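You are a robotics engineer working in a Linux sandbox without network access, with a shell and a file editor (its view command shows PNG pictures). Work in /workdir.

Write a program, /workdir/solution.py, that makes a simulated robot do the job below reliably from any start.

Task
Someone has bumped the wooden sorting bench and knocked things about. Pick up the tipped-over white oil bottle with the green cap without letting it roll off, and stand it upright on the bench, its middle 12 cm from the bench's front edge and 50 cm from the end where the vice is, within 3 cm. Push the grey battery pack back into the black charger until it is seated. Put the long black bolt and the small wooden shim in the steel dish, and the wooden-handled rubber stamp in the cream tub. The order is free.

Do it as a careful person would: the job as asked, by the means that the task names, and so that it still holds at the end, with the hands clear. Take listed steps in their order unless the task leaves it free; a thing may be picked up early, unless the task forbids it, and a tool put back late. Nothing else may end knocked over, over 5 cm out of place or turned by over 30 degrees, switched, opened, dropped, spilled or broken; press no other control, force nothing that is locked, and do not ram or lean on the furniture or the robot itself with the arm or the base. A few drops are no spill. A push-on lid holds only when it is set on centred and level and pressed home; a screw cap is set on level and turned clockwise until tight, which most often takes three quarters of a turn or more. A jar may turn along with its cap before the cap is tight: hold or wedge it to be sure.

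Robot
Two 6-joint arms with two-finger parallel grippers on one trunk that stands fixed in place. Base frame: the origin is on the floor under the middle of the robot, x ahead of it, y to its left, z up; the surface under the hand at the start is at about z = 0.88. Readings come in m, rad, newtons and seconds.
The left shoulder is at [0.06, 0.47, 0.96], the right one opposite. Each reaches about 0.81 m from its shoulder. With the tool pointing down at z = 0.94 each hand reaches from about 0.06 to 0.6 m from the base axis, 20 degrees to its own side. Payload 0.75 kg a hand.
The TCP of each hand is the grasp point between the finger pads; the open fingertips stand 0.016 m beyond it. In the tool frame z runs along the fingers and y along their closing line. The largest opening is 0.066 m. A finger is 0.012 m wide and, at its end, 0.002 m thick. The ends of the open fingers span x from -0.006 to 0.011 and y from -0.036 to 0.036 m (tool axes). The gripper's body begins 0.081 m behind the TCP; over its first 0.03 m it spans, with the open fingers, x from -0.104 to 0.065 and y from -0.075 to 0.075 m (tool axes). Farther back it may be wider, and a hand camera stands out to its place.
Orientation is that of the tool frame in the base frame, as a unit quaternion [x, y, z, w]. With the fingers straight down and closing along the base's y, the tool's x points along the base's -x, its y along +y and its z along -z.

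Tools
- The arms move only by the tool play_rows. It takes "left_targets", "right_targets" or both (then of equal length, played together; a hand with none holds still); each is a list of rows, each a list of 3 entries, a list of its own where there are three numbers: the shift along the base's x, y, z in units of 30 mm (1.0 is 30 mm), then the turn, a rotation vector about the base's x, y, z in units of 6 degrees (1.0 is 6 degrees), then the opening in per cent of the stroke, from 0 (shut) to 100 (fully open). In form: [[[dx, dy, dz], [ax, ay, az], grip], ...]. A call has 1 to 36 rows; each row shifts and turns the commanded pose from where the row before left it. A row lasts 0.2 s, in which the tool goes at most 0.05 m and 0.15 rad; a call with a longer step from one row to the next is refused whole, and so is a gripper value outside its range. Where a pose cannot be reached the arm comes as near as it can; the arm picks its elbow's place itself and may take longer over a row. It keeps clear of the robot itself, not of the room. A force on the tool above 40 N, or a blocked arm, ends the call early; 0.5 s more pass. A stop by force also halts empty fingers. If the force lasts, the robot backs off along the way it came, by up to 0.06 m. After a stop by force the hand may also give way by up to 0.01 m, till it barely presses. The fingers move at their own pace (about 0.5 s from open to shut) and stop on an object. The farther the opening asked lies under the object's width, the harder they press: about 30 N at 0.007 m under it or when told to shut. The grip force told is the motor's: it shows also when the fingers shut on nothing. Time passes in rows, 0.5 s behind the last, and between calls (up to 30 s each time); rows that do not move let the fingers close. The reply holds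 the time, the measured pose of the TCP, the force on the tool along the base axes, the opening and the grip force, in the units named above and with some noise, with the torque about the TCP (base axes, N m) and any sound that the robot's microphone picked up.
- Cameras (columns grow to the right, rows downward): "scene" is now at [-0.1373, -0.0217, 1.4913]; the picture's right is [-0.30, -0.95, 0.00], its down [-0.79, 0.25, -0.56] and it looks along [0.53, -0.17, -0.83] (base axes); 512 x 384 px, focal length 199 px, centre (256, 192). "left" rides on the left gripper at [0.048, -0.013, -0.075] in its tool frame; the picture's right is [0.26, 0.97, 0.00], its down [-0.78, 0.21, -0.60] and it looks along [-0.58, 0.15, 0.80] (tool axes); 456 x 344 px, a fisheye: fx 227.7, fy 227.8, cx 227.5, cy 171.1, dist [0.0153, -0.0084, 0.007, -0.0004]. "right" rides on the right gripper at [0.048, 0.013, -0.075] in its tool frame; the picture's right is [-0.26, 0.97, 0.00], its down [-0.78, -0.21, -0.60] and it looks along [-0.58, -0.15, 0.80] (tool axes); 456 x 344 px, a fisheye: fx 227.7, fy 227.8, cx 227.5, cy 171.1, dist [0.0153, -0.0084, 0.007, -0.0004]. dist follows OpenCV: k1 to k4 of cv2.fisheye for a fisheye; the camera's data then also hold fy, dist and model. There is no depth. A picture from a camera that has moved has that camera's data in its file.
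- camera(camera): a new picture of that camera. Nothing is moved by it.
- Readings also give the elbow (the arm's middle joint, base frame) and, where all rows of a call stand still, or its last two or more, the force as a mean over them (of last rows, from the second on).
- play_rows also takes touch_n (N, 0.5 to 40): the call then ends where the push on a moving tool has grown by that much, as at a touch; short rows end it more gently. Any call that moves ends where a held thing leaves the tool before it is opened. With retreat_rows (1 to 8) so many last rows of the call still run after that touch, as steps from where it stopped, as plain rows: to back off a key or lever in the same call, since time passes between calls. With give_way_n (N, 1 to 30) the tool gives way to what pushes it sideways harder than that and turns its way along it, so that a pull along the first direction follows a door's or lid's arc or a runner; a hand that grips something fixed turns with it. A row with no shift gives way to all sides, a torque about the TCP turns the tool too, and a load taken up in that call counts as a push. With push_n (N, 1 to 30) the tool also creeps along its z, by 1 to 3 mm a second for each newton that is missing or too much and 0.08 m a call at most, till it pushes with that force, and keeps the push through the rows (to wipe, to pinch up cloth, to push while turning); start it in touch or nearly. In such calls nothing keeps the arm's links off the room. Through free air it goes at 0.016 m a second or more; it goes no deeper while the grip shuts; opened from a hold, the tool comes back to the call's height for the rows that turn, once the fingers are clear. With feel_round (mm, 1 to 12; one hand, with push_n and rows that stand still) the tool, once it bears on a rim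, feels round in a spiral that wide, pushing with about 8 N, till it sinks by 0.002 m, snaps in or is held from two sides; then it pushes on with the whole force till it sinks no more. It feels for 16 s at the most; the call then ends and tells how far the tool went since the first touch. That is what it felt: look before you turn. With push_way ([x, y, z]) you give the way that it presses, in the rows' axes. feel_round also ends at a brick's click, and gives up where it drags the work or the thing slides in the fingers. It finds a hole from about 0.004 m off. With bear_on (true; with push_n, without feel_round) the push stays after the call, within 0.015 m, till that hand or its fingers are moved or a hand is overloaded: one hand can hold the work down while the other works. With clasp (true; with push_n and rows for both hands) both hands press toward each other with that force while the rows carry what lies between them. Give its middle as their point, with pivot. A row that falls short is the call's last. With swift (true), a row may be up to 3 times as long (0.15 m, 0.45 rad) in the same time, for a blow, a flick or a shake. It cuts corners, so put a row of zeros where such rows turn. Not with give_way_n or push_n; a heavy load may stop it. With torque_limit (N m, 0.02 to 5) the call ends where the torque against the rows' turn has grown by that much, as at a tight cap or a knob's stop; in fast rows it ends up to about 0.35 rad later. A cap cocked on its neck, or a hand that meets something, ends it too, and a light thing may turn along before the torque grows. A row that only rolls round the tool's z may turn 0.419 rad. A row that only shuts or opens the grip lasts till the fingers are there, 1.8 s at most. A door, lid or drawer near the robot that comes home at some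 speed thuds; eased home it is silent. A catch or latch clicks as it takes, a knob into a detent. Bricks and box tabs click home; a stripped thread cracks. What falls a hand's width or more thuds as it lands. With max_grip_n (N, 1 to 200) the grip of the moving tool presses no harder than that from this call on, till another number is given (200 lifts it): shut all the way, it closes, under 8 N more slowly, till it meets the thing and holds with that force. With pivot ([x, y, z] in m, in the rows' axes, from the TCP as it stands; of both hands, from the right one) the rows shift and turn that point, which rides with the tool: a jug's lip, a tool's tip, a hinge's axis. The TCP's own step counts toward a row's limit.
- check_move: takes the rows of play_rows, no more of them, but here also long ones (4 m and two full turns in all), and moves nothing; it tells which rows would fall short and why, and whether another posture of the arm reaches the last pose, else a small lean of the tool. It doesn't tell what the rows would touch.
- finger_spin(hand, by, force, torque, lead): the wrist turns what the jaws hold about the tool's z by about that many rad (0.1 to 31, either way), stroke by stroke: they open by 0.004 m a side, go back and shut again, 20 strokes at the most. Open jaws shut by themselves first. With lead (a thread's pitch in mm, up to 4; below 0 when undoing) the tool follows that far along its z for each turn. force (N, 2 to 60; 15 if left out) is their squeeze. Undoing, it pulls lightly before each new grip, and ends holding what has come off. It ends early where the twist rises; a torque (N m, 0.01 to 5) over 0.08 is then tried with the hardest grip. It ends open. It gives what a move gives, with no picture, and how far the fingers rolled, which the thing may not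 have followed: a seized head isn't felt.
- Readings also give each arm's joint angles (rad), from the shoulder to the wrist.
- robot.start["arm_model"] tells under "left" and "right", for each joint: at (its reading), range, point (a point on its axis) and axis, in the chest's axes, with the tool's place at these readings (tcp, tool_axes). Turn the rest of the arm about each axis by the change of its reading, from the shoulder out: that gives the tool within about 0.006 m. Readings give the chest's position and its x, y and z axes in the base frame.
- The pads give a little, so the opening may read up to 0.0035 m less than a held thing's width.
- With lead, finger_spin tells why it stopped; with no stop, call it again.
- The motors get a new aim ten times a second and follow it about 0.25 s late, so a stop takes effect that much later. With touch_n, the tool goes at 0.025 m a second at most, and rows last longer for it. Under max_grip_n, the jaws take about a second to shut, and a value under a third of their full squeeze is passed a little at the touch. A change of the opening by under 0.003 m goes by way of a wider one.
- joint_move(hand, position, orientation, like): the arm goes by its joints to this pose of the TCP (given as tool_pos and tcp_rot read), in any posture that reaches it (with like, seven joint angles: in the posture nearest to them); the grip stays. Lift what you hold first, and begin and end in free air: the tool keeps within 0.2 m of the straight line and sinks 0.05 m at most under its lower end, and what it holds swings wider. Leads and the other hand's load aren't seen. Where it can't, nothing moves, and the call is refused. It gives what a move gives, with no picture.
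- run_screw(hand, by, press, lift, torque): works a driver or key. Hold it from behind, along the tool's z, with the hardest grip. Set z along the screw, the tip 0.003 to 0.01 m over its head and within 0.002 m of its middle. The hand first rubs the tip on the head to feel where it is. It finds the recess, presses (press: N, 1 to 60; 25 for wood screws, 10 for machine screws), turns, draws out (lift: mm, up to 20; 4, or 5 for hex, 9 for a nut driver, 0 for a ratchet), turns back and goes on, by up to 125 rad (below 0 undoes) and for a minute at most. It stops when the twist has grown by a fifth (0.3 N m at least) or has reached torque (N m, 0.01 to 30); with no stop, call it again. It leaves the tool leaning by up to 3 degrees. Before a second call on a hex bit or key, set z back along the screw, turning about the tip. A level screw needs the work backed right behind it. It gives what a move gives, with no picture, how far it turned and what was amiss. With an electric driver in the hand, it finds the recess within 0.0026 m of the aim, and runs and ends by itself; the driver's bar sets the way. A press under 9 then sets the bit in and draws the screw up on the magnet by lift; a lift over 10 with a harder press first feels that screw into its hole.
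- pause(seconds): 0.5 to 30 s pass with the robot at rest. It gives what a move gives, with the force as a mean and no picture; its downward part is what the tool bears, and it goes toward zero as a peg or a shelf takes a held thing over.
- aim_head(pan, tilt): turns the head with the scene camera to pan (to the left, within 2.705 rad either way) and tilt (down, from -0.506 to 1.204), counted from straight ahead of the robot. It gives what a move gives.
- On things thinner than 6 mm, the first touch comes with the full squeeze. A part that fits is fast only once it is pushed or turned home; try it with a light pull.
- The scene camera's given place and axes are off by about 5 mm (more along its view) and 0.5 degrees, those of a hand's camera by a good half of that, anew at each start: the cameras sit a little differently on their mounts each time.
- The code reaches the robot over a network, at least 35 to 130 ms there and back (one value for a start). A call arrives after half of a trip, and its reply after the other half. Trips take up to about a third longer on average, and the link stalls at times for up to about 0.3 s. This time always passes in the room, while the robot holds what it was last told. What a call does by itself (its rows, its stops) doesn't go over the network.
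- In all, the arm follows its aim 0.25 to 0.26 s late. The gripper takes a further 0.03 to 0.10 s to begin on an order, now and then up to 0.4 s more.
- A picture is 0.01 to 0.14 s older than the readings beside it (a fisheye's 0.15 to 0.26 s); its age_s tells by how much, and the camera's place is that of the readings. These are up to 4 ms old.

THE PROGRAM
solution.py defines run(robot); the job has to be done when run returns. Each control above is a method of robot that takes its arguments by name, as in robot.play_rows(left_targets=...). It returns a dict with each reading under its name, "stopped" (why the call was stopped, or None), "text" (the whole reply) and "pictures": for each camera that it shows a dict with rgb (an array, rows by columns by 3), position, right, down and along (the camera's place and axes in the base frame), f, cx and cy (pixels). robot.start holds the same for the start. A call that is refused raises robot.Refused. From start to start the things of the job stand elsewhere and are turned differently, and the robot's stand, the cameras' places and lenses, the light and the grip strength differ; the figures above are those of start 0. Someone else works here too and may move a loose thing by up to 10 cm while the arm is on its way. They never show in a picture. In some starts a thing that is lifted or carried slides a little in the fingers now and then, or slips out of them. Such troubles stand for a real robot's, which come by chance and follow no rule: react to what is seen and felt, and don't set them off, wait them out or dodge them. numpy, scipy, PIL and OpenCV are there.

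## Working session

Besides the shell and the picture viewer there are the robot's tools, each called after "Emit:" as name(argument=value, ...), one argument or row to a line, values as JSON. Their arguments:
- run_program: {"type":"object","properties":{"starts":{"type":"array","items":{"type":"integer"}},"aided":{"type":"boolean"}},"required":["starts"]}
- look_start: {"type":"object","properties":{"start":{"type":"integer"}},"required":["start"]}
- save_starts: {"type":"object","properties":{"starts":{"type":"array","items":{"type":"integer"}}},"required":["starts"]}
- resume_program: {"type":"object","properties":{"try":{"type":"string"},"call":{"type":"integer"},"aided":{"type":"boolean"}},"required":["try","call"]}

Start 0 reads:
t: 0.0
left_tool_pos: [0.3004, 0.4701, 1.158]
left_tcp_rot: [0.002, 1.0, 0.0, -0.004]
left_wrist_force: [-0.4, -0.1, 0.5]
left_torque: [-0.04, 0.0, 0.0]
left_finger_gap: 0.0662
left_finger_force: 0.1
left_joint angles: [-0.002, -0.337, 0.0, 1.585, 0.0, 1.901, -0.003]
left_elbow: [0.0144, 0.469, 1.2619]
right_tool_pos: [0.351, -0.381, 1.1533]
right_tcp_rot: [0.0, 1.0, -0.003, -0.004]
right_wrist_force: [0.4, -0.4, -0.6]
right_torque: [0.02, -0.04, -0.02]
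right_finger_gap: 0.0662
right_finger_force: 0.1
right_joint angles: [0.298, -0.131, 0.0, 1.405, -0.002, 1.88, 0.297]
right_elbow: [0.0792, -0.4652, 1.2666]
chest position: [-0.0001, 0.0002, 0.96]
chest axes: [[1.0, -0.0002, 0.0], [0.0002, 1.0, 0.0], [0.0, 0.0, 1.0]]
head pan, tilt: [-0.302, 0.979]
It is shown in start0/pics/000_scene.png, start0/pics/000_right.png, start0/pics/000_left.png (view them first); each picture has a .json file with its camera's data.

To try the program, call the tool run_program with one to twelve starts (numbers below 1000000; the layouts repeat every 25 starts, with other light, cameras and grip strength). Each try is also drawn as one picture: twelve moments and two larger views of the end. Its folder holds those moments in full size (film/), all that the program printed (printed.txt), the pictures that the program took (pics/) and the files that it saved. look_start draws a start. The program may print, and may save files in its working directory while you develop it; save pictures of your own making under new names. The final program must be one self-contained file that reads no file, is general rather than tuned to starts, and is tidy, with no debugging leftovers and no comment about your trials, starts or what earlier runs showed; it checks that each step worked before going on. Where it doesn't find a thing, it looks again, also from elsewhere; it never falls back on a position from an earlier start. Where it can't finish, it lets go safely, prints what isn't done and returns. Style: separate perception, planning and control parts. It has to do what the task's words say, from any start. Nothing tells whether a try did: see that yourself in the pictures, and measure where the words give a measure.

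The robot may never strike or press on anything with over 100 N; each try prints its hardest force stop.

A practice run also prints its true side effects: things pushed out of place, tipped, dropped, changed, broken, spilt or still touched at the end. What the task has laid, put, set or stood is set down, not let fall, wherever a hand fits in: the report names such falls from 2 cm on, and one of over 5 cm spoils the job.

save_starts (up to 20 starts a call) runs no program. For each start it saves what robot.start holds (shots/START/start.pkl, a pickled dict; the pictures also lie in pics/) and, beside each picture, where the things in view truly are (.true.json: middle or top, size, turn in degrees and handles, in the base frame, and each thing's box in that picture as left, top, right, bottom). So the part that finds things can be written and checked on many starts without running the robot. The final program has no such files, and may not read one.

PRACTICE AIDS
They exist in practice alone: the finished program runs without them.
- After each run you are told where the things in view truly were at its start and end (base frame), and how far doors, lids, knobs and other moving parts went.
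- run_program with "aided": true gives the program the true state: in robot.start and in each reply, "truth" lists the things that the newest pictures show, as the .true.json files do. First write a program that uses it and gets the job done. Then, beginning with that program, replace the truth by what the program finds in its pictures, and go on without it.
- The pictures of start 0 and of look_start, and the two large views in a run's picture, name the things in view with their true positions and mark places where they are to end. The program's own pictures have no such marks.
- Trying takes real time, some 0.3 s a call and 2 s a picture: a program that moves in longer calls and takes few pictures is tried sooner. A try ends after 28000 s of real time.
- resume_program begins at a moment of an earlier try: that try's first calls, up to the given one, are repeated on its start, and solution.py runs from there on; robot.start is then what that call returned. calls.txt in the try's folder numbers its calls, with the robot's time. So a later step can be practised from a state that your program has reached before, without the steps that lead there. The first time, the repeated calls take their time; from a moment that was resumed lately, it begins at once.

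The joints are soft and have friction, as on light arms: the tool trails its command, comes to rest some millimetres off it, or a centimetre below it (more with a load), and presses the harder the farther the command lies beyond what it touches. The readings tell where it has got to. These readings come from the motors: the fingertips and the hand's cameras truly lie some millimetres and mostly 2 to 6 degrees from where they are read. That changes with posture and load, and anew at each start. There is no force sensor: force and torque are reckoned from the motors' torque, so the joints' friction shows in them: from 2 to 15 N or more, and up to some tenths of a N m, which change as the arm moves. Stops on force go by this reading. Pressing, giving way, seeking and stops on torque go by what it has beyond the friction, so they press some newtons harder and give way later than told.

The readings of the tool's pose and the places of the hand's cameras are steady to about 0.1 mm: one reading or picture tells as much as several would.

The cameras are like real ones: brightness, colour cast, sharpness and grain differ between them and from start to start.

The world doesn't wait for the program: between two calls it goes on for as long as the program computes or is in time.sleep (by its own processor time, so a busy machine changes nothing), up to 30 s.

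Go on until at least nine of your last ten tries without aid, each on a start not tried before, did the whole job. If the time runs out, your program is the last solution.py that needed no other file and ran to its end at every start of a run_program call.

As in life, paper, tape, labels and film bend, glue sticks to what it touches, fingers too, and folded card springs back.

```bash
cd /workdir; ls -laR . | head -50; cat start0/pics/*.json; nproc; free -g; python3 -c "import sys,cv2,numpy,scipy;print(sys.version,cv2.__version__,numpy.__version__,scipy.__version__)"; pip list 2>/dev/null
```

```text
.:
total 16
drwxr-xr-x  4 agent agent 4096 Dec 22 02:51 .
drwxr-xr-x 22 root  root  4096 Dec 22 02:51 ..
drwxr-xr-x  2 agent agent 4096 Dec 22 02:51 pics
drwxr-xr-x  3 agent agent 4096 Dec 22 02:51 start0

./pics:
total 8
drwxr-xr-x 2 agent agent 4096 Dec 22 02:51 .
drwxr-xr-x 4 agent agent 4096 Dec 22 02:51 ..

./start0:
total 12
drwxr-xr-x 3 agent agent 4096 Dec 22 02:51 .
drwxr-xr-x 4 agent agent 4096 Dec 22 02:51 ..
drwxr-xr-x 2 agent agent 4096 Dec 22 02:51 pics

./start0/pics:
total 708
drwxr-xr-x 2 agent agent   4096 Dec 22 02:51 .
drwxr-xr-x 3 agent agent   4096 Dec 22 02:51 ..
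-rw-r--r-- 1 agent agent    270 Jan  1  1970 000_left.json
-rw-r--r-- 1 agent agent 198236 Jan  1  1970 000_left.png
-rw-r--r-- 1 agent agent    276 Jan  1  1970 000_right.json
-rw-r--r-- 1 agent agent 223713 Jan  1  1970 000_right.png
-rw-r--r-- 1 agent agent    201 Jan  1  1970 000_scene.json
-rw-r--r-- 1 agent agent 274829 Jan  1  1970 000_scene.png
{"position": [0.252, 0.4581, 1.234], "right": [-0.253, 0.9675, 0.0021], "down": [0.7801, 0.2028, 0.5919], "along": [0.5722, 0.1514, -0.806], "f": 227.7, "cx": 227.5, "cy": 171.1, "fy": 227.8, "dist": [0.0153, -0.0084, 0.007, -0.0004], "model": "fisheye", "age_s": 0.162}{"position": [0.3029, -0.3674, 1.2289], "right": [0.2559, 0.9667, -0.0064], "down": [0.781, -0.2028, 0.5907], "along": [0.5697, -0.1562, -0.8069], "f": 227.7, "cx": 227.5, "cy": 171.1, "fy": 227.8, "dist": [0.0153, -0.0084, 0.007, -0.0004], "model": "fisheye", "age_s": 0.181}{"position": [-0.1373, -0.0217, 1.4913], "right": [-0.2983, -0.9545, 0.0], "down": [-0.7921, 0.2475, -0.5579], "along": [0.5325, -0.1664, -0.8299], "f": 198.6, "cx": 256.0, "cy": 192.0, "age_s": 0.086}2
               total        used        free      shared  buff/cache   available
Mem:               3           0           3           0           0           3
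Swap:              0           0           0
3.13.15 (main, Aug  5 2026, 12:25:43) [GCC 15.3.0] 4.12.0 2.3.5 1.16.1
```

View /workdir/start0/pics/000_scene.png

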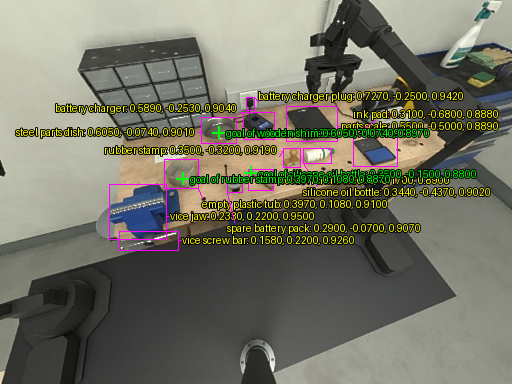

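View /workdir/start0/pics/000_right.png

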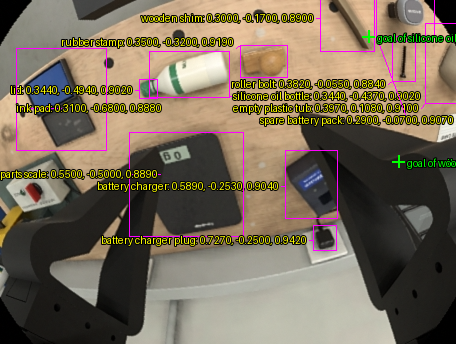

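View /workdir/start0/pics/000_left.png

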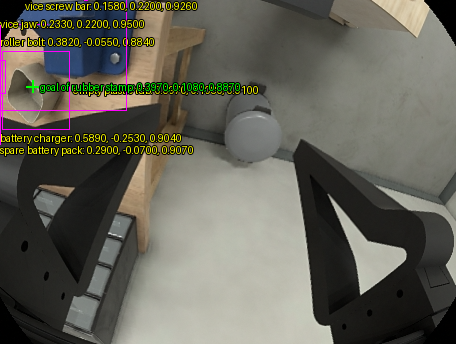

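Emit:
save_starts(
  starts=[0,1,2,3,4,5,6,7,8,9,10,11,12,13,14,15,16,17,18,19],
)

```text
shots/0: start.pkl, pics/000_scene.true.json, pics/000_right.true.json, pics/000_left.true.json
shots/1: start.pkl, pics/000_scene.true.json, pics/000_right.true.json, pics/000_left.true.json
shots/2: start.pkl, pics/000_scene.true.json, pics/000_right.true.json, pics/000_left.true.json
shots/3: start.pkl, pics/000_scene.true.json, pics/000_right.true.json, pics/000_left.true.json
shots/4: start.pkl, pics/000_scene.true.json, pics/000_right.true.json, pics/000_left.true.json
shots/5: start.pkl, pics/000_scene.true.json, pics/000_right.true.json, pics/000_left.true.json
shots/6: start.pkl, pics/000_scene.true.json, pics/000_right.true.json, pics/000_left.true.json
shots/7: start.pkl, pics/000_scene.true.json, pics/000_right.true.json, pics/000_left.true.json
shots/8: start.pkl, pics/000_scene.true.json, pics/000_right.true.json, pics/000_left.true.json
shots/9: start.pkl, pics/000_scene.true.json, pics/000_right.true.json, pics/000_left.true.json
shots/10: start.pkl, pics/000_scene.true.json, pics/000_right.true.json, pics/000_left.true.json
shots/11: start.pkl, pics/000_scene.true.json, pics/000_right.true.json, pics/000_left.true.json
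shots/12: start.pkl, pics/000_scene.true.json, pics/000_right.true.json, pics/000_left.true.json
shots/13: start.pkl, pics/000_scene.true.json, pics/000_right.true.json, pics/000_left.true.json
shots/14: start.pkl, pics/000_scene.true.json, pics/000_right.true.json, pics/000_left.true.json
shots/15: start.pkl, pics/000_scene.true.json, pics/000_right.true.json, pics/000_left.true.json
shots/16: start.pkl, pics/000_scene.true.json, pics/000_right.true.json, pics/000_left.true.json
shots/17: start.pkl, pics/000_scene.true.json, pics/000_right.true.json, pics/000_left.true.json
shots/18: start.pkl, pics/000_scene.true.json, pics/000_right.true.json, pics/000_left.true.json
shots/19: start.pkl, pics/000_scene.true.json, pics/000_right.true.json, pics/000_left.true.json
```

```bash
cd /workdir; ls -R shots/0; cat shots/0/pics/000_scene.true.json; echo; python3 -c "
import pickle
s=pickle.load(open('shots/0/start.pkl','rb'))
for k,v in s.items():
    if k=='pictures':
        for c,p in v.items(): print(c,{a:(b if a!='rgb' else b.shape) for a,b in p.items()})
    else: print(k,':',v)
"
```

```text
shots/0:
pics
start.pkl

shots/0/pics:
000_left.json
000_left.png
000_left.true.json
000_right.json
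000_right.png
000_right.true.json
000_scene.json
000_scene.png
000_scene.true.json
{"time_s": 0.0, "things": [{"name": "battery charger", "centre": [0.589, -0.253, 0.904], "size": [0.08, 0.125, 0.048], "yaw": -64.0, "tilt": 0, "foot_top_z": [0.88, 0.928], "box": [243, 112, 274, 139]}, {"name": "roller bolt", "centre": [0.382, -0.055, 0.884], "size": [0.013, 0.013, 0.06], "yaw": -90.0, "tilt": 86, "foot_top_z": [0.874, 0.895]}, {"name": "steel parts dish", "centre": [0.605, -0.074, 0.901], "size": [0.15, 0.146, 0.042], "yaw": 6.0, "tilt": 0, "foot_top_z": [0.88, 0.922], "box": [201, 117, 236, 143]}, {"name": "wooden shim", "centre": [0.3, -0.17, 0.89], "size": [0.118, 0.012, 0.02], "yaw": 29.0, "tilt": 0, "foot_top_z": [0.88, 0.9], "box": [248, 169, 273, 190]}, {"name": "silicone oil bottle", "centre": [0.344, -0.437, 0.902], "size": [0.046, 0.046, 0.123], "yaw": 2.0, "tilt": 91, "foot_top_z": [0.874, 0.931], "box": [303, 148, 331, 163]}, {"name": "side bench top", "top": [0.538, -0.52, 0.88], "size": [1.248, 0.608], "yaw": -90.0}, {"name": "rubber stamp", "centre": [0.35, -0.32, 0.919], "size": [0.062, 0.032, 0.078], "yaw": -90.0, "tilt": 0, "foot_top_z": [0.88, 0.958], "handles": [[0.35, -0.32, 0.941]], "box": [283, 148, 300, 167]}, {"name": "empty plastic tub", "centre": [0.397, 0.108, 0.91], "size": [0.085, 0.095, 0.06], "yaw": 145.0, "tilt": 0, "foot_top_z": [0.88, 0.94], "box": [164, 159, 198, 188]}, {"name": "lid", "centre": [0.344, -0.494, 0.902], "size": [0.024, 0.024, 0.016], "yaw": 2.0, "tilt": 91, "foot_top_z": [0.887, 0.916]}, {"name": "vice jaw", "centre": [0.233, 0.22, 0.95], "moves": "slides", "axis": [-1.0, 0.0, 0.0], "now": -0.0, "shut_open": [0.0, 0.08], "box": [109, 184, 166, 239]}, {"name": "parts scale", "centre": [0.55, -0.5, 0.889], "size": [0.17,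 0.22, 0.018], "yaw": -90.0, "tilt": 0, "foot_top_z": [0.88, 0.898], "box": [286, 106, 337, 141]}, {"name": "vice screw bar", "centre": [0.158, 0.22, 0.926], "handles": [[0.156, 0.22, 0.926]], "moves": "turns", "axis": [-1.0, 0.0, 0.0], "pivot": [0.174, 0.22, 0.926], "now": -0.0, "shut_open": [0.0, 200.0], "box": [119, 231, 178, 250]}, {"name": "spare battery pack", "centre": [0.29, -0.07, 0.907], "size": [0.05, 0.045, 0.054], "yaw": -90.0, "tilt": 0, "foot_top_z": [0.88, 0.933], "box": [227, 176, 242, 192]}, {"name": "ink pad", "centre": [0.31, -0.68, 0.888], "size": [0.11, 0.144, 0.016], "yaw": -90.0, "tilt": 0, "foot_top_z": [0.88, 0.896], "box": [353, 136, 397, 166]}, {"name": "battery charger plug", "centre": [0.727, -0.25, 0.942], "size": [0.036, 0.04, 0.043], "yaw": -90.0, "tilt": 90, "foot_top_z": [0.922, 0.962], "box": [246, 97, 254, 110]}]}
stopped : None
text : t: 0.0
left_tool_pos: [0.3004, 0.4701, 1.158]
left_tcp_rot: [0.002, 1.0, 0.0, -0.004]
left_wrist_force: [-0.4, -0.1, 0.5]
left_torque: [-0.04, 0.0, 0.0]
left_finger_gap: 0.0662
left_finger_force: 0.1
left_joint angles: [-0.002, -0.337, 0.0, 1.585, 0.0, 1.901, -0.003]
left_elbow: [0.0144, 0.469, 1.2619]
right_tool_pos: [0.351, -0.381, 1.1533]
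right_tcp_rot: [0.0, 1.0, -0.003, -0.004]
right_wrist_force: [0.4, -0.4, -0.6]
right_torque: [0.02, -0.04, -0.02]
right_finger_gap: 0.0662
right_finger_force: 0.1
right_joint angles: [0.298, -0.131, 0.0, 1.405, -0.002, 1.88, 0.297]
right_elbow: [0.0792, -0.4652, 1.2666]
chest position: [-0.0001, 0.0002, 0.96]
chest axes: [[1.0, -0.0002, 0.0], [0.0002, 1.0, 0.0], [0.0, 0.0, 1.0]]
head pan, tilt: [-0.302, 0.979]
t : 0.0
left_tool_pos : [0.3004, 0.4701, 1.158]
left_tcp_rot : [0.002, 1.0, 0.0, -0.004]
left_wrist_force : [-0.4, -0.1, 0.5]
left_torque : [-0.04, 0.0, 0.0]
left_finger_gap : 0.0662
left_finger_force : 0.1
left_joint angles : [-0.002, -0.337, 0.0, 1.585, 0.0, 1.901, -0.003]
left_elbow : [0.0144, 0.469, 1.2619]
right_tool_pos : [0.351, -0.381, 1.1533]
right_tcp_rot : [0.0, 1.0, -0.003, -0.004]
right_wrist_force : [0.4, -0.4, -0.6]
right_torque : [0.02, -0.04, -0.02]
right_finger_gap : 0.0662
right_finger_force : 0.1
right_joint angles : [0.298, -0.131, 0.0, 1.405, -0.002, 1.88, 0.297]
right_elbow : [0.0792, -0.4652, 1.2666]
chest position : [-0.0001, 0.0002, 0.96]
chest axes : [[1.0, -0.0002, 0.0], [0.0002, 1.0, 0.0], [0.0, 0.0, 1.0]]
head pan, tilt : [-0.302, 0.979]
scene {'position': array([-0.1373, -0.0217,  1.4913]), 'right': array([-0.2983, -0.9545,  0.    ]), 'down': array([-0.7921,  0.2475, -0.5579]), 'along': array([ 0.5325, -0.1664, -0.8299]), 'f': 198.6, 'cx': 256.0, 'cy': 192.0, 'age_s': 0.086, 'rgb': (384, 512, 3)}
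right {'position': array([ 0.3029, -0.3674,  1.2289]), 'right': array([ 0.2559,  0.9667, -0.0064]), 'down': array([ 0.781 , -0.2028,  0.5907]), 'along': array([ 0.5697, -0.1562, -0.8069]), 'f': 227.7, 'cx': 227.5, 'cy': 171.1, 'fy': 227.8, 'dist': array([ 0.0153, -0.0084,  0.007 , -0.0004]), 'model': 'fisheye', 'age_s': 0.181, 'rgb': (344, 456, 3)}
left {'position': array([0.252 , 0.4581, 1.234 ]), 'right': array([-0.253 ,  0.9675,  0.0021]), 'down': array([0.7801, 0.2028, 0.5919]), 'along': array([ 0.5722,  0.1514, -0.806 ]), 'f': 227.7, 'cx': 227.5, 'cy': 171.1, 'fy': 227.8, 'dist': array([ 0.0153, -0.0084,  0.007 , -0.0004]), 'model': 'fisheye', 'age_s': 0.162, 'rgb': (344, 456, 3)}
arm_model : {'left': {'at': [-0.00105, -0.33667, 0.0, 1.58563, 0.00017, 1.89997, -0.00436], 'range': [[-3.05433, 3.05433], [-1.81514, 1.22173], [0.0, 0.0], [0.03491, 3.10669], [-3.05433, 3.05433], [-1.8326, 2.19911], [-3.05433, 3.05433]], 'point': [[0.06, 0.47, -0.0481], [0.06, 0.47, 0.0], [0.06, 0.47, 0.0], [0.0171, 0.47, 0.3028], [0.2068, 0.4701, 0.3661], [0.3017, 0.4702, 0.3977], [0.3009, 0.4702, 0.293]], 'axis': [[0.0, 0.0, -1.0], [-0.001, 1.0, 0.0], [0.0, 0.0, 0.0], [-0.001, 1.0, 0.0], [-0.9486, -0.0009, -0.3163], [-0.0009, 1.0, -0.0002], [0.0073, 0.0002, 1.0]], 'slides': [False, False, False, False, False, False, False], 'tcp': [0.3003, 0.4702, 0.198], 'tool_axes': [[-1.0, 0.0026, 0.0065], [0.0026, 1.0, -0.0003], [-0.0065, -0.0002, -1.0]]}, 'right': {'at': [0.29828, -0.1316, 0.0, 1.40482, -0.00192, 1.8792, 0.29653], 'range': [[-3.05433, 3.05433], [-1.81514, 1.22173], [0.0, 0.0], [0.03491, 3.10669], [-3.05433, 3.05433], [-1.8326, 2.19911], [-3.05433, 3.05433]], 'point': [[0.06, -0.47, -0.048], [0.06, -0.47, 0.0], [0.06, -0.47, 0.0], [0.0788, -0.4642, 0.3052], [0.2616, -0.408, 0.3638],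 [0.353, -0.3799, 0.3932], [0.3519, -0.3804, 0.2884]], 'axis': [[0.0, 0.0, 1.0], [-0.2938, 0.9559, 0.0], [0.0, 0.0, 0.0], [-0.2938, 0.9559, 0.0], [0.9139, 0.2809, 0.2931], [-0.2933, 0.956, -0.0018], [-0.0098, -0.0049, -0.9999]], 'slides': [False, False, False, False, False, False, False], 'tcp': [0.3511, -0.3809, 0.1934], 'tool_axes': [[-1.0, -0.0004, 0.009], [-0.0004, 1.0, -0.0049], [-0.009, -0.0049, -0.9999]]}}
```

Emit:
save_starts(
  starts=[20,21,22,23,24,25,26,27,28,29,30,31,32,33,34,35,36,37,38,39],
)

```text
shots/20: start.pkl, pics/000_scene.true.json, pics/000_right.true.json, pics/000_left.true.json
shots/21: start.pkl, pics/000_scene.true.json, pics/000_right.true.json, pics/000_left.true.json
shots/22: start.pkl, pics/000_scene.true.json, pics/000_right.true.json, pics/000_left.true.json
shots/23: start.pkl, pics/000_scene.true.json, pics/000_right.true.json, pics/000_left.true.json
shots/24: start.pkl, pics/000_scene.true.json, pics/000_right.true.json, pics/000_left.true.json
shots/25: start.pkl, pics/000_scene.true.json, pics/000_right.true.json, pics/000_left.true.json
shots/26: start.pkl, pics/000_scene.true.json, pics/000_right.true.json, pics/000_left.true.json
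shots/27: start.pkl, pics/000_scene.true.json, pics/000_right.true.json, pics/000_left.true.json
shots/28: start.pkl, pics/000_scene.true.json, pics/000_right.true.json, pics/000_left.true.json
shots/29: start.pkl, pics/000_scene.true.json, pics/000_right.true.json, pics/000_left.true.json
shots/30: start.pkl, pics/000_scene.true.json, pics/000_right.true.json, pics/000_left.true.json
shots/31: start.pkl, pics/000_scene.true.json, pics/000_right.true.json, pics/000_left.true.json
shots/32: start.pkl, pics/000_scene.true.json, pics/000_right.true.json, pics/000_left.true.json
shots/33: start.pkl, pics/000_scene.true.json, pics/000_right.true.json, pics/000_left.true.json
shots/34: start.pkl, pics/000_scene.true.json, pics/000_right.true.json, pics/000_left.true.json
shots/35: start.pkl, pics/000_scene.true.json, pics/000_right.true.json, pics/000_left.true.json
shots/36: start.pkl, pics/000_scene.true.json, pics/000_right.true.json, pics/000_left.true.json
shots/37: start.pkl, pics/000_scene.true.json, pics/000_right.true.json, pics/000_left.true.json
shots/38: start.pkl, pics/000_scene.true.json, pics/000_right.true.json, pics/000_left.true.json
shots/39: start.pkl, pics/000_scene.true.json, pics/000_right.true.json, pics/000_left.true.json
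```

```bash
cd /workdir; mkdir -p tmp; cat > tools_view.py <<'E'
import sys,cv2,numpy as np
def up(p,s=3,crop=None):
    im=cv2.imread(p)
    if crop: im=im[crop[1]:crop[3],crop[0]:crop[2]]
    return cv2.resize(im,None,fx=s,fy=s,interpolation=cv2.INTER_CUBIC)
E
python3 -c "
from tools_view import *
cv2.imwrite('tmp/a.png',up('shots/0/pics/000_scene.png',4,(80,20,460,270)))
cv2.imwrite('tmp/b.png',up('shots/0/pics/000_right.png',3))
"
python3 - <<'E'
import json,glob
names=set()
for s in range(40):
    th={}
    for c in ['scene','right','left']:
        for t in json.load(open(f'shots/{s}/pics/000_{c}.true.json'))['things']:
            th[t['name']]=t
    print('---',s)
    if s<8 or s in(25,26):
      for n,t in sorted(th.items()):
        print('  ',n,t.get('centre',t.get('top')),t.get('size'),t.get('yaw'),t.get('tilt'))
    names|=set(th)
print(names)
E
```

```text
--- 0
   battery charger [0.589, -0.253, 0.904] [0.08, 0.125, 0.048] -64.0 0
   battery charger plug [0.727, -0.25, 0.942] [0.036, 0.04, 0.043] -90.0 90
   empty plastic tub [0.397, 0.108, 0.91] [0.085, 0.095, 0.06] 145.0 0
   ink pad [0.31, -0.68, 0.888] [0.11, 0.144, 0.016] -90.0 0
   lid [0.344, -0.494, 0.902] [0.024, 0.024, 0.016] 2.0 91
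   parts scale [0.55, -0.5, 0.889] [0.17, 0.22, 0.018] -90.0 0
   roller bolt [0.382, -0.055, 0.884] [0.013, 0.013, 0.06] -90.0 86
   rubber stamp [0.35, -0.32, 0.919] [0.062, 0.032, 0.078] -90.0 0
   side bench top [0.538, -0.52, 0.88] [1.248, 0.608] -90.0 None
   silicone oil bottle [0.344, -0.437, 0.902] [0.046, 0.046, 0.123] 2.0 91
   spare battery pack [0.29, -0.07, 0.907] [0.05, 0.045, 0.054] -90.0 0
   steel parts dish [0.605, -0.074, 0.901] [0.15, 0.146, 0.042] 6.0 0
   vice jaw [0.233, 0.22, 0.95] None None None
   vice screw bar [0.158, 0.22, 0.926] None None None
   wooden shim [0.3, -0.17, 0.89] [0.118, 0.012, 0.02] 29.0 0
--- 1
   battery charger [0.567, -0.262, 0.904] [0.08, 0.125, 0.048] -72.0 0
   empty plastic tub [0.498, 0.122, 0.91] [0.085, 0.095, 0.06] -116.0 0
   lid [0.394, -0.444, 0.902] [0.024, 0.024, 0.016] 2.0 91
   roller bolt [0.432, -0.005, 0.884] [0.013, 0.013, 0.06] -90.0 86
   rubber stamp [0.4, -0.269, 0.919] [0.062, 0.032, 0.078] -90.0 0
   side bench top [0.588, -0.47, 0.88] [1.248, 0.608] -90.0 None
   silicone oil bottle [0.394, -0.387, 0.902] [0.046, 0.046, 0.123] 2.0 91
   spare battery pack [0.34, -0.02, 0.907] [0.05, 0.045, 0.054] -90.0 0
   steel parts dish [0.63, -0.065, 0.901] [0.15, 0.146, 0.042] -27.0 0
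   vice jaw [0.283, 0.27, 0.95] None None None
   vice screw bar [0.208, 0.27, 0.926] None None None
   wooden shim [0.467, -0.12, 0.89] [0.118, 0.012, 0.02] -49.0 0
--- 2
   battery charger [0.53, -0.196, 0.904] [0.08, 0.125, 0.048] -69.0 0
   empty plastic tub [0.489, 0.131, 0.91] [0.085, 0.095, 0.06] 144.0 0
   lid [0.394, -0.444, 0.902] [0.024, 0.024, 0.016] 2.0 91
   roller bolt [0.432, -0.005, 0.884] [0.013, 0.013, 0.06] -90.0 86
   rubber stamp [0.4, -0.27, 0.919] [0.062, 0.032, 0.078] -90.0 0
   side bench top [0.588, -0.47, 0.88] [1.248, 0.608] -90.0 None
   silicone oil bottle [0.394, -0.387, 0.902] [0.046, 0.046, 0.123] 2.0 91
   spare battery pack [0.34, -0.02, 0.907] [0.05, 0.045, 0.054] -90.0 0
   steel parts dish [0.579, -0.03, 0.901] [0.15, 0.146, 0.042] -93.0 0
   vice jaw [0.283, 0.27, 0.95] None None None
   vice screw bar [0.208, 0.27, 0.926] None None None
   wooden shim [0.295, -0.232, 0.89] [0.118, 0.012, 0.02] 89.0 0
--- 3
   battery charger [0.657, -0.108, 0.904] [0.08, 0.125, 0.048] -50.0 0
   empty plastic tub [0.479, 0.268, 0.91] [0.085, 0.095, 0.06] -177.0 0
   ink pad [0.41, -0.48, 0.888] [0.11, 0.144, 0.016] -90.0 0
   motor flywheel [0.645, -0.775, 0.95] None None None
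   motor test switch [0.53, -0.6, 0.951] None None None
   roller bolt [0.482, 0.145, 0.884] [0.013, 0.013, 0.06] -90.0 86
   rubber stamp [0.45, -0.119, 0.919] [0.062, 0.032, 0.078] -90.0 0
   side bench top [0.638, -0.32, 0.88] [1.248, 0.608] -90.0 None
   silicone oil bottle [0.444, -0.237, 0.902] [0.046, 0.046, 0.123] 2.0 91
   spare battery pack [0.39, 0.13, 0.907] [0.05, 0.045, 0.054] -90.0 0
   steel parts dish [0.705, 0.159, 0.901] [0.15, 0.146, 0.042] -60.0 0
   vice jaw [0.333, 0.42, 0.95] None None None
   vice screw bar [0.258, 0.42, 0.926] None None None
   wooden shim [0.48, -0.02, 0.89] [0.118, 0.012, 0.02] 173.0 0
   yellow flywheel guard [0.621, -0.816, 0.97] None None None
--- 4
   battery charger [0.67, -0.393, 0.92] [0.08, 0.125, 0.048] 67.0 90
   battery charger cord [0.659, -0.282, 0.916] None None None
   empty plastic tub [0.321, 0.048, 0.91] [0.085, 0.095, 0.06] 152.0 0
   lid [0.344, -0.494, 0.902] [0.024, 0.024, 0.016] 2.0 91
   parts scale [0.549, -0.502, 0.889] [0.17, 0.22, 0.018] -91.0 0
   roller bolt [0.382, -0.055, 0.884] [0.013, 0.013, 0.06] -90.0 86
   rubber stamp [0.35, -0.319, 0.919] [0.062, 0.032, 0.078] -90.0 0
   side bench top [0.538, -0.52, 0.88] [1.248, 0.608] -90.0 None
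   silicone oil bottle [0.344, -0.437, 0.902] [0.046, 0.046, 0.123] 2.0 91
   spare battery pack [0.29, -0.07, 0.907] [0.05, 0.045, 0.054] -90.0 0
   steel parts dish [0.535, -0.092, 0.901] [0.15, 0.146, 0.042] -20.0 0
   vice jaw [0.233, 0.22, 0.95] None None None
   vice screw bar [0.158, 0.22, 0.926] None None None
   wooden shim [0.316, -0.174, 0.89] [0.118, 0.012, 0.02] -115.0 0
--- 5
   battery charger [0.63, -0.225, 0.904] [0.08, 0.125, 0.048] 6.0 0
   empty plastic tub [0.478, 0.171, 0.91] [0.085, 0.095, 0.06] -64.0 0
   roller bolt [0.482, 0.045, 0.884] [0.013, 0.013, 0.06] -90.0 86
   rubber stamp [0.45, -0.22, 0.919] [0.062, 0.032, 0.078] -90.0 0
   side bench top [0.638, -0.42, 0.88] [1.248, 0.608] -90.0 None
   silicone oil bottle [0.444, -0.337, 0.902] [0.046, 0.046, 0.123] 2.0 91
   spare battery pack [0.39, 0.03, 0.907] [0.05, 0.045, 0.054] -90.0 0
   steel parts dish [0.638, -0.006, 0.901] [0.15, 0.146, 0.042] -122.0 0
   vice jaw [0.333, 0.32, 0.95] None None None
   vice screw bar [0.258, 0.32, 0.926] None None None
   wooden shim [0.37, -0.179, 0.89] [0.118, 0.012, 0.02] -65.0 0
--- 6
   battery charger [0.694, -0.198, 0.904] [0.08, 0.125, 0.048] -166.0 0
   empty plastic tub [0.47, 0.179, 0.91] [0.085, 0.095, 0.06] 122.0 0
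   lid [0.444, -0.394, 0.902] [0.024, 0.024, 0.016] 2.0 91
   roller bolt [0.482, 0.045, 0.884] [0.013, 0.013, 0.06] -90.0 86
   rubber stamp [0.45, -0.22, 0.919] [0.062, 0.032, 0.078] -90.0 0
   side bench top [0.638, -0.42, 0.88] [1.248, 0.608] -90.0 None
   silicone oil bottle [0.444, -0.337, 0.902] [0.046, 0.046, 0.123] 2.0 91
   spare battery pack [0.39, 0.03, 0.907] [0.05, 0.045, 0.054] -90.0 0
   steel parts dish [0.645, -0.015, 0.901] [0.15, 0.146, 0.042] -159.0 0
   vice jaw [0.333, 0.32, 0.95] None None None
   vice screw bar [0.258, 0.32, 0.926] None None None
   wooden shim [0.448, -0.115, 0.89] [0.118, 0.012, 0.02] 12.0 0
--- 7
   battery charger [0.578, -0.254, 0.904] [0.08, 0.125, 0.048] -171.0 0
   empty plastic tub [0.423, 0.103, 0.91] [0.085, 0.095, 0.06] 36.0 0
   lid [0.344, -0.494, 0.902] [0.024, 0.024, 0.016] 2.0 91
   parts scale [0.55, -0.5, 0.889] [0.17, 0.22, 0.018] -90.0 0
   roller bolt [0.382, -0.055, 0.884] [0.013, 0.013, 0.06] -90.0 86
   rubber stamp [0.35, -0.32, 0.919] [0.062, 0.032, 0.078] -90.0 0
   side bench top [0.538, -0.52, 0.88] [1.248, 0.608] -90.0 None
   silicone oil bottle [0.344, -0.437, 0.902] [0.046, 0.046, 0.123] 2.0 91
   spare battery pack [0.29, -0.07, 0.907] [0.05, 0.045, 0.054] -90.0 0
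   steel parts dish [0.514, -0.08, 0.901] [0.15, 0.146, 0.042] 92.0 0
   vice jaw [0.233, 0.22, 0.95] None None None
   vice screw bar [0.158, 0.22, 0.926] None None None
   wooden shim [0.276, -0.156, 0.89] [0.118, 0.012, 0.02] -33.0 0
--- 8
--- 9
--- 10
--- 11
--- 12
--- 13
--- 14
--- 15
--- 16
--- 17
--- 18
--- 19
--- 20
--- 21
--- 22
--- 23
--- 24
--- 25
   battery charger [0.589, -0.253, 0.904] [0.08, 0.125, 0.048] -64.0 0
   empty plastic tub [0.397, 0.108, 0.91] [0.085, 0.095, 0.06] 145.0 0
   lid [0.344, -0.494, 0.902] [0.024, 0.024, 0.016] 2.0 91
   parts scale [0.55, -0.5, 0.889] [0.17, 0.22, 0.018] -90.0 0
   roller bolt [0.382, -0.055, 0.884] [0.013, 0.013, 0.06] -90.0 86
   rubber stamp [0.35, -0.319, 0.919] [0.062, 0.032, 0.078] -90.0 0
   side bench top [0.538, -0.52, 0.88] [1.248, 0.608] -90.0 None
   silicone oil bottle [0.344, -0.437, 0.902] [0.046, 0.046, 0.123] 2.0 91
   spare battery pack [0.29, -0.07, 0.907] [0.05, 0.045, 0.054] -90.0 0
   steel parts dish [0.605, -0.074, 0.901] [0.15, 0.146, 0.042] 6.0 0
   vice jaw [0.233, 0.22, 0.95] None None None
   vice screw bar [0.158, 0.22, 0.926] None None None
   wooden shim [0.3, -0.17, 0.89] [0.118, 0.012, 0.02] 29.0 0
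--- 26
   battery charger [0.567, -0.262, 0.904] [0.08, 0.125, 0.048] -72.0 0
   empty plastic tub [0.498, 0.122, 0.91] [0.085, 0.095, 0.06] -116.0 0
   lid [0.394, -0.444, 0.902] [0.024, 0.024, 0.016] 2.0 91
   roller bolt [0.432, -0.005, 0.884] [0.013, 0.013, 0.06] -90.0 86
   rubber stamp [0.4, -0.27, 0.919] [0.062, 0.032, 0.078] -90.0 0
   side bench top [0.588, -0.47, 0.88] [1.248, 0.608] -90.0 None
   silicone oil bottle [0.394, -0.387, 0.902] [0.046, 0.046, 0.123] 2.0 91
   spare battery pack [0.34, -0.02, 0.907] [0.05, 0.045, 0.054] -90.0 0
   steel parts dish [0.63, -0.065, 0.901] [0.15, 0.146, 0.042] -27.0 0
   vice jaw [0.283, 0.27, 0.95] None None None
   vice screw bar [0.208, 0.27, 0.926] None None None
   wooden shim [0.467, -0.12, 0.89] [0.118, 0.012, 0.02] -49.0 0
--- 27
--- 28
--- 29
--- 30
--- 31
--- 32
--- 33
--- 34
--- 35
--- 36
--- 37
--- 38
--- 39
{'parts scale', 'steel parts dish', 'vice jaw', 'battery charger', 'silicone oil bottle', 'motor test switch', 'spare battery pack', 'rubber stamp', 'yellow flywheel guard', 'battery charger cord', 'empty plastic tub', 'lid', 'ink pad', 'battery charger plug', 'roller bolt', 'wooden shim', 'vice screw bar', 'parts scale tare button', 'motor flywheel', 'side bench top'}
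```

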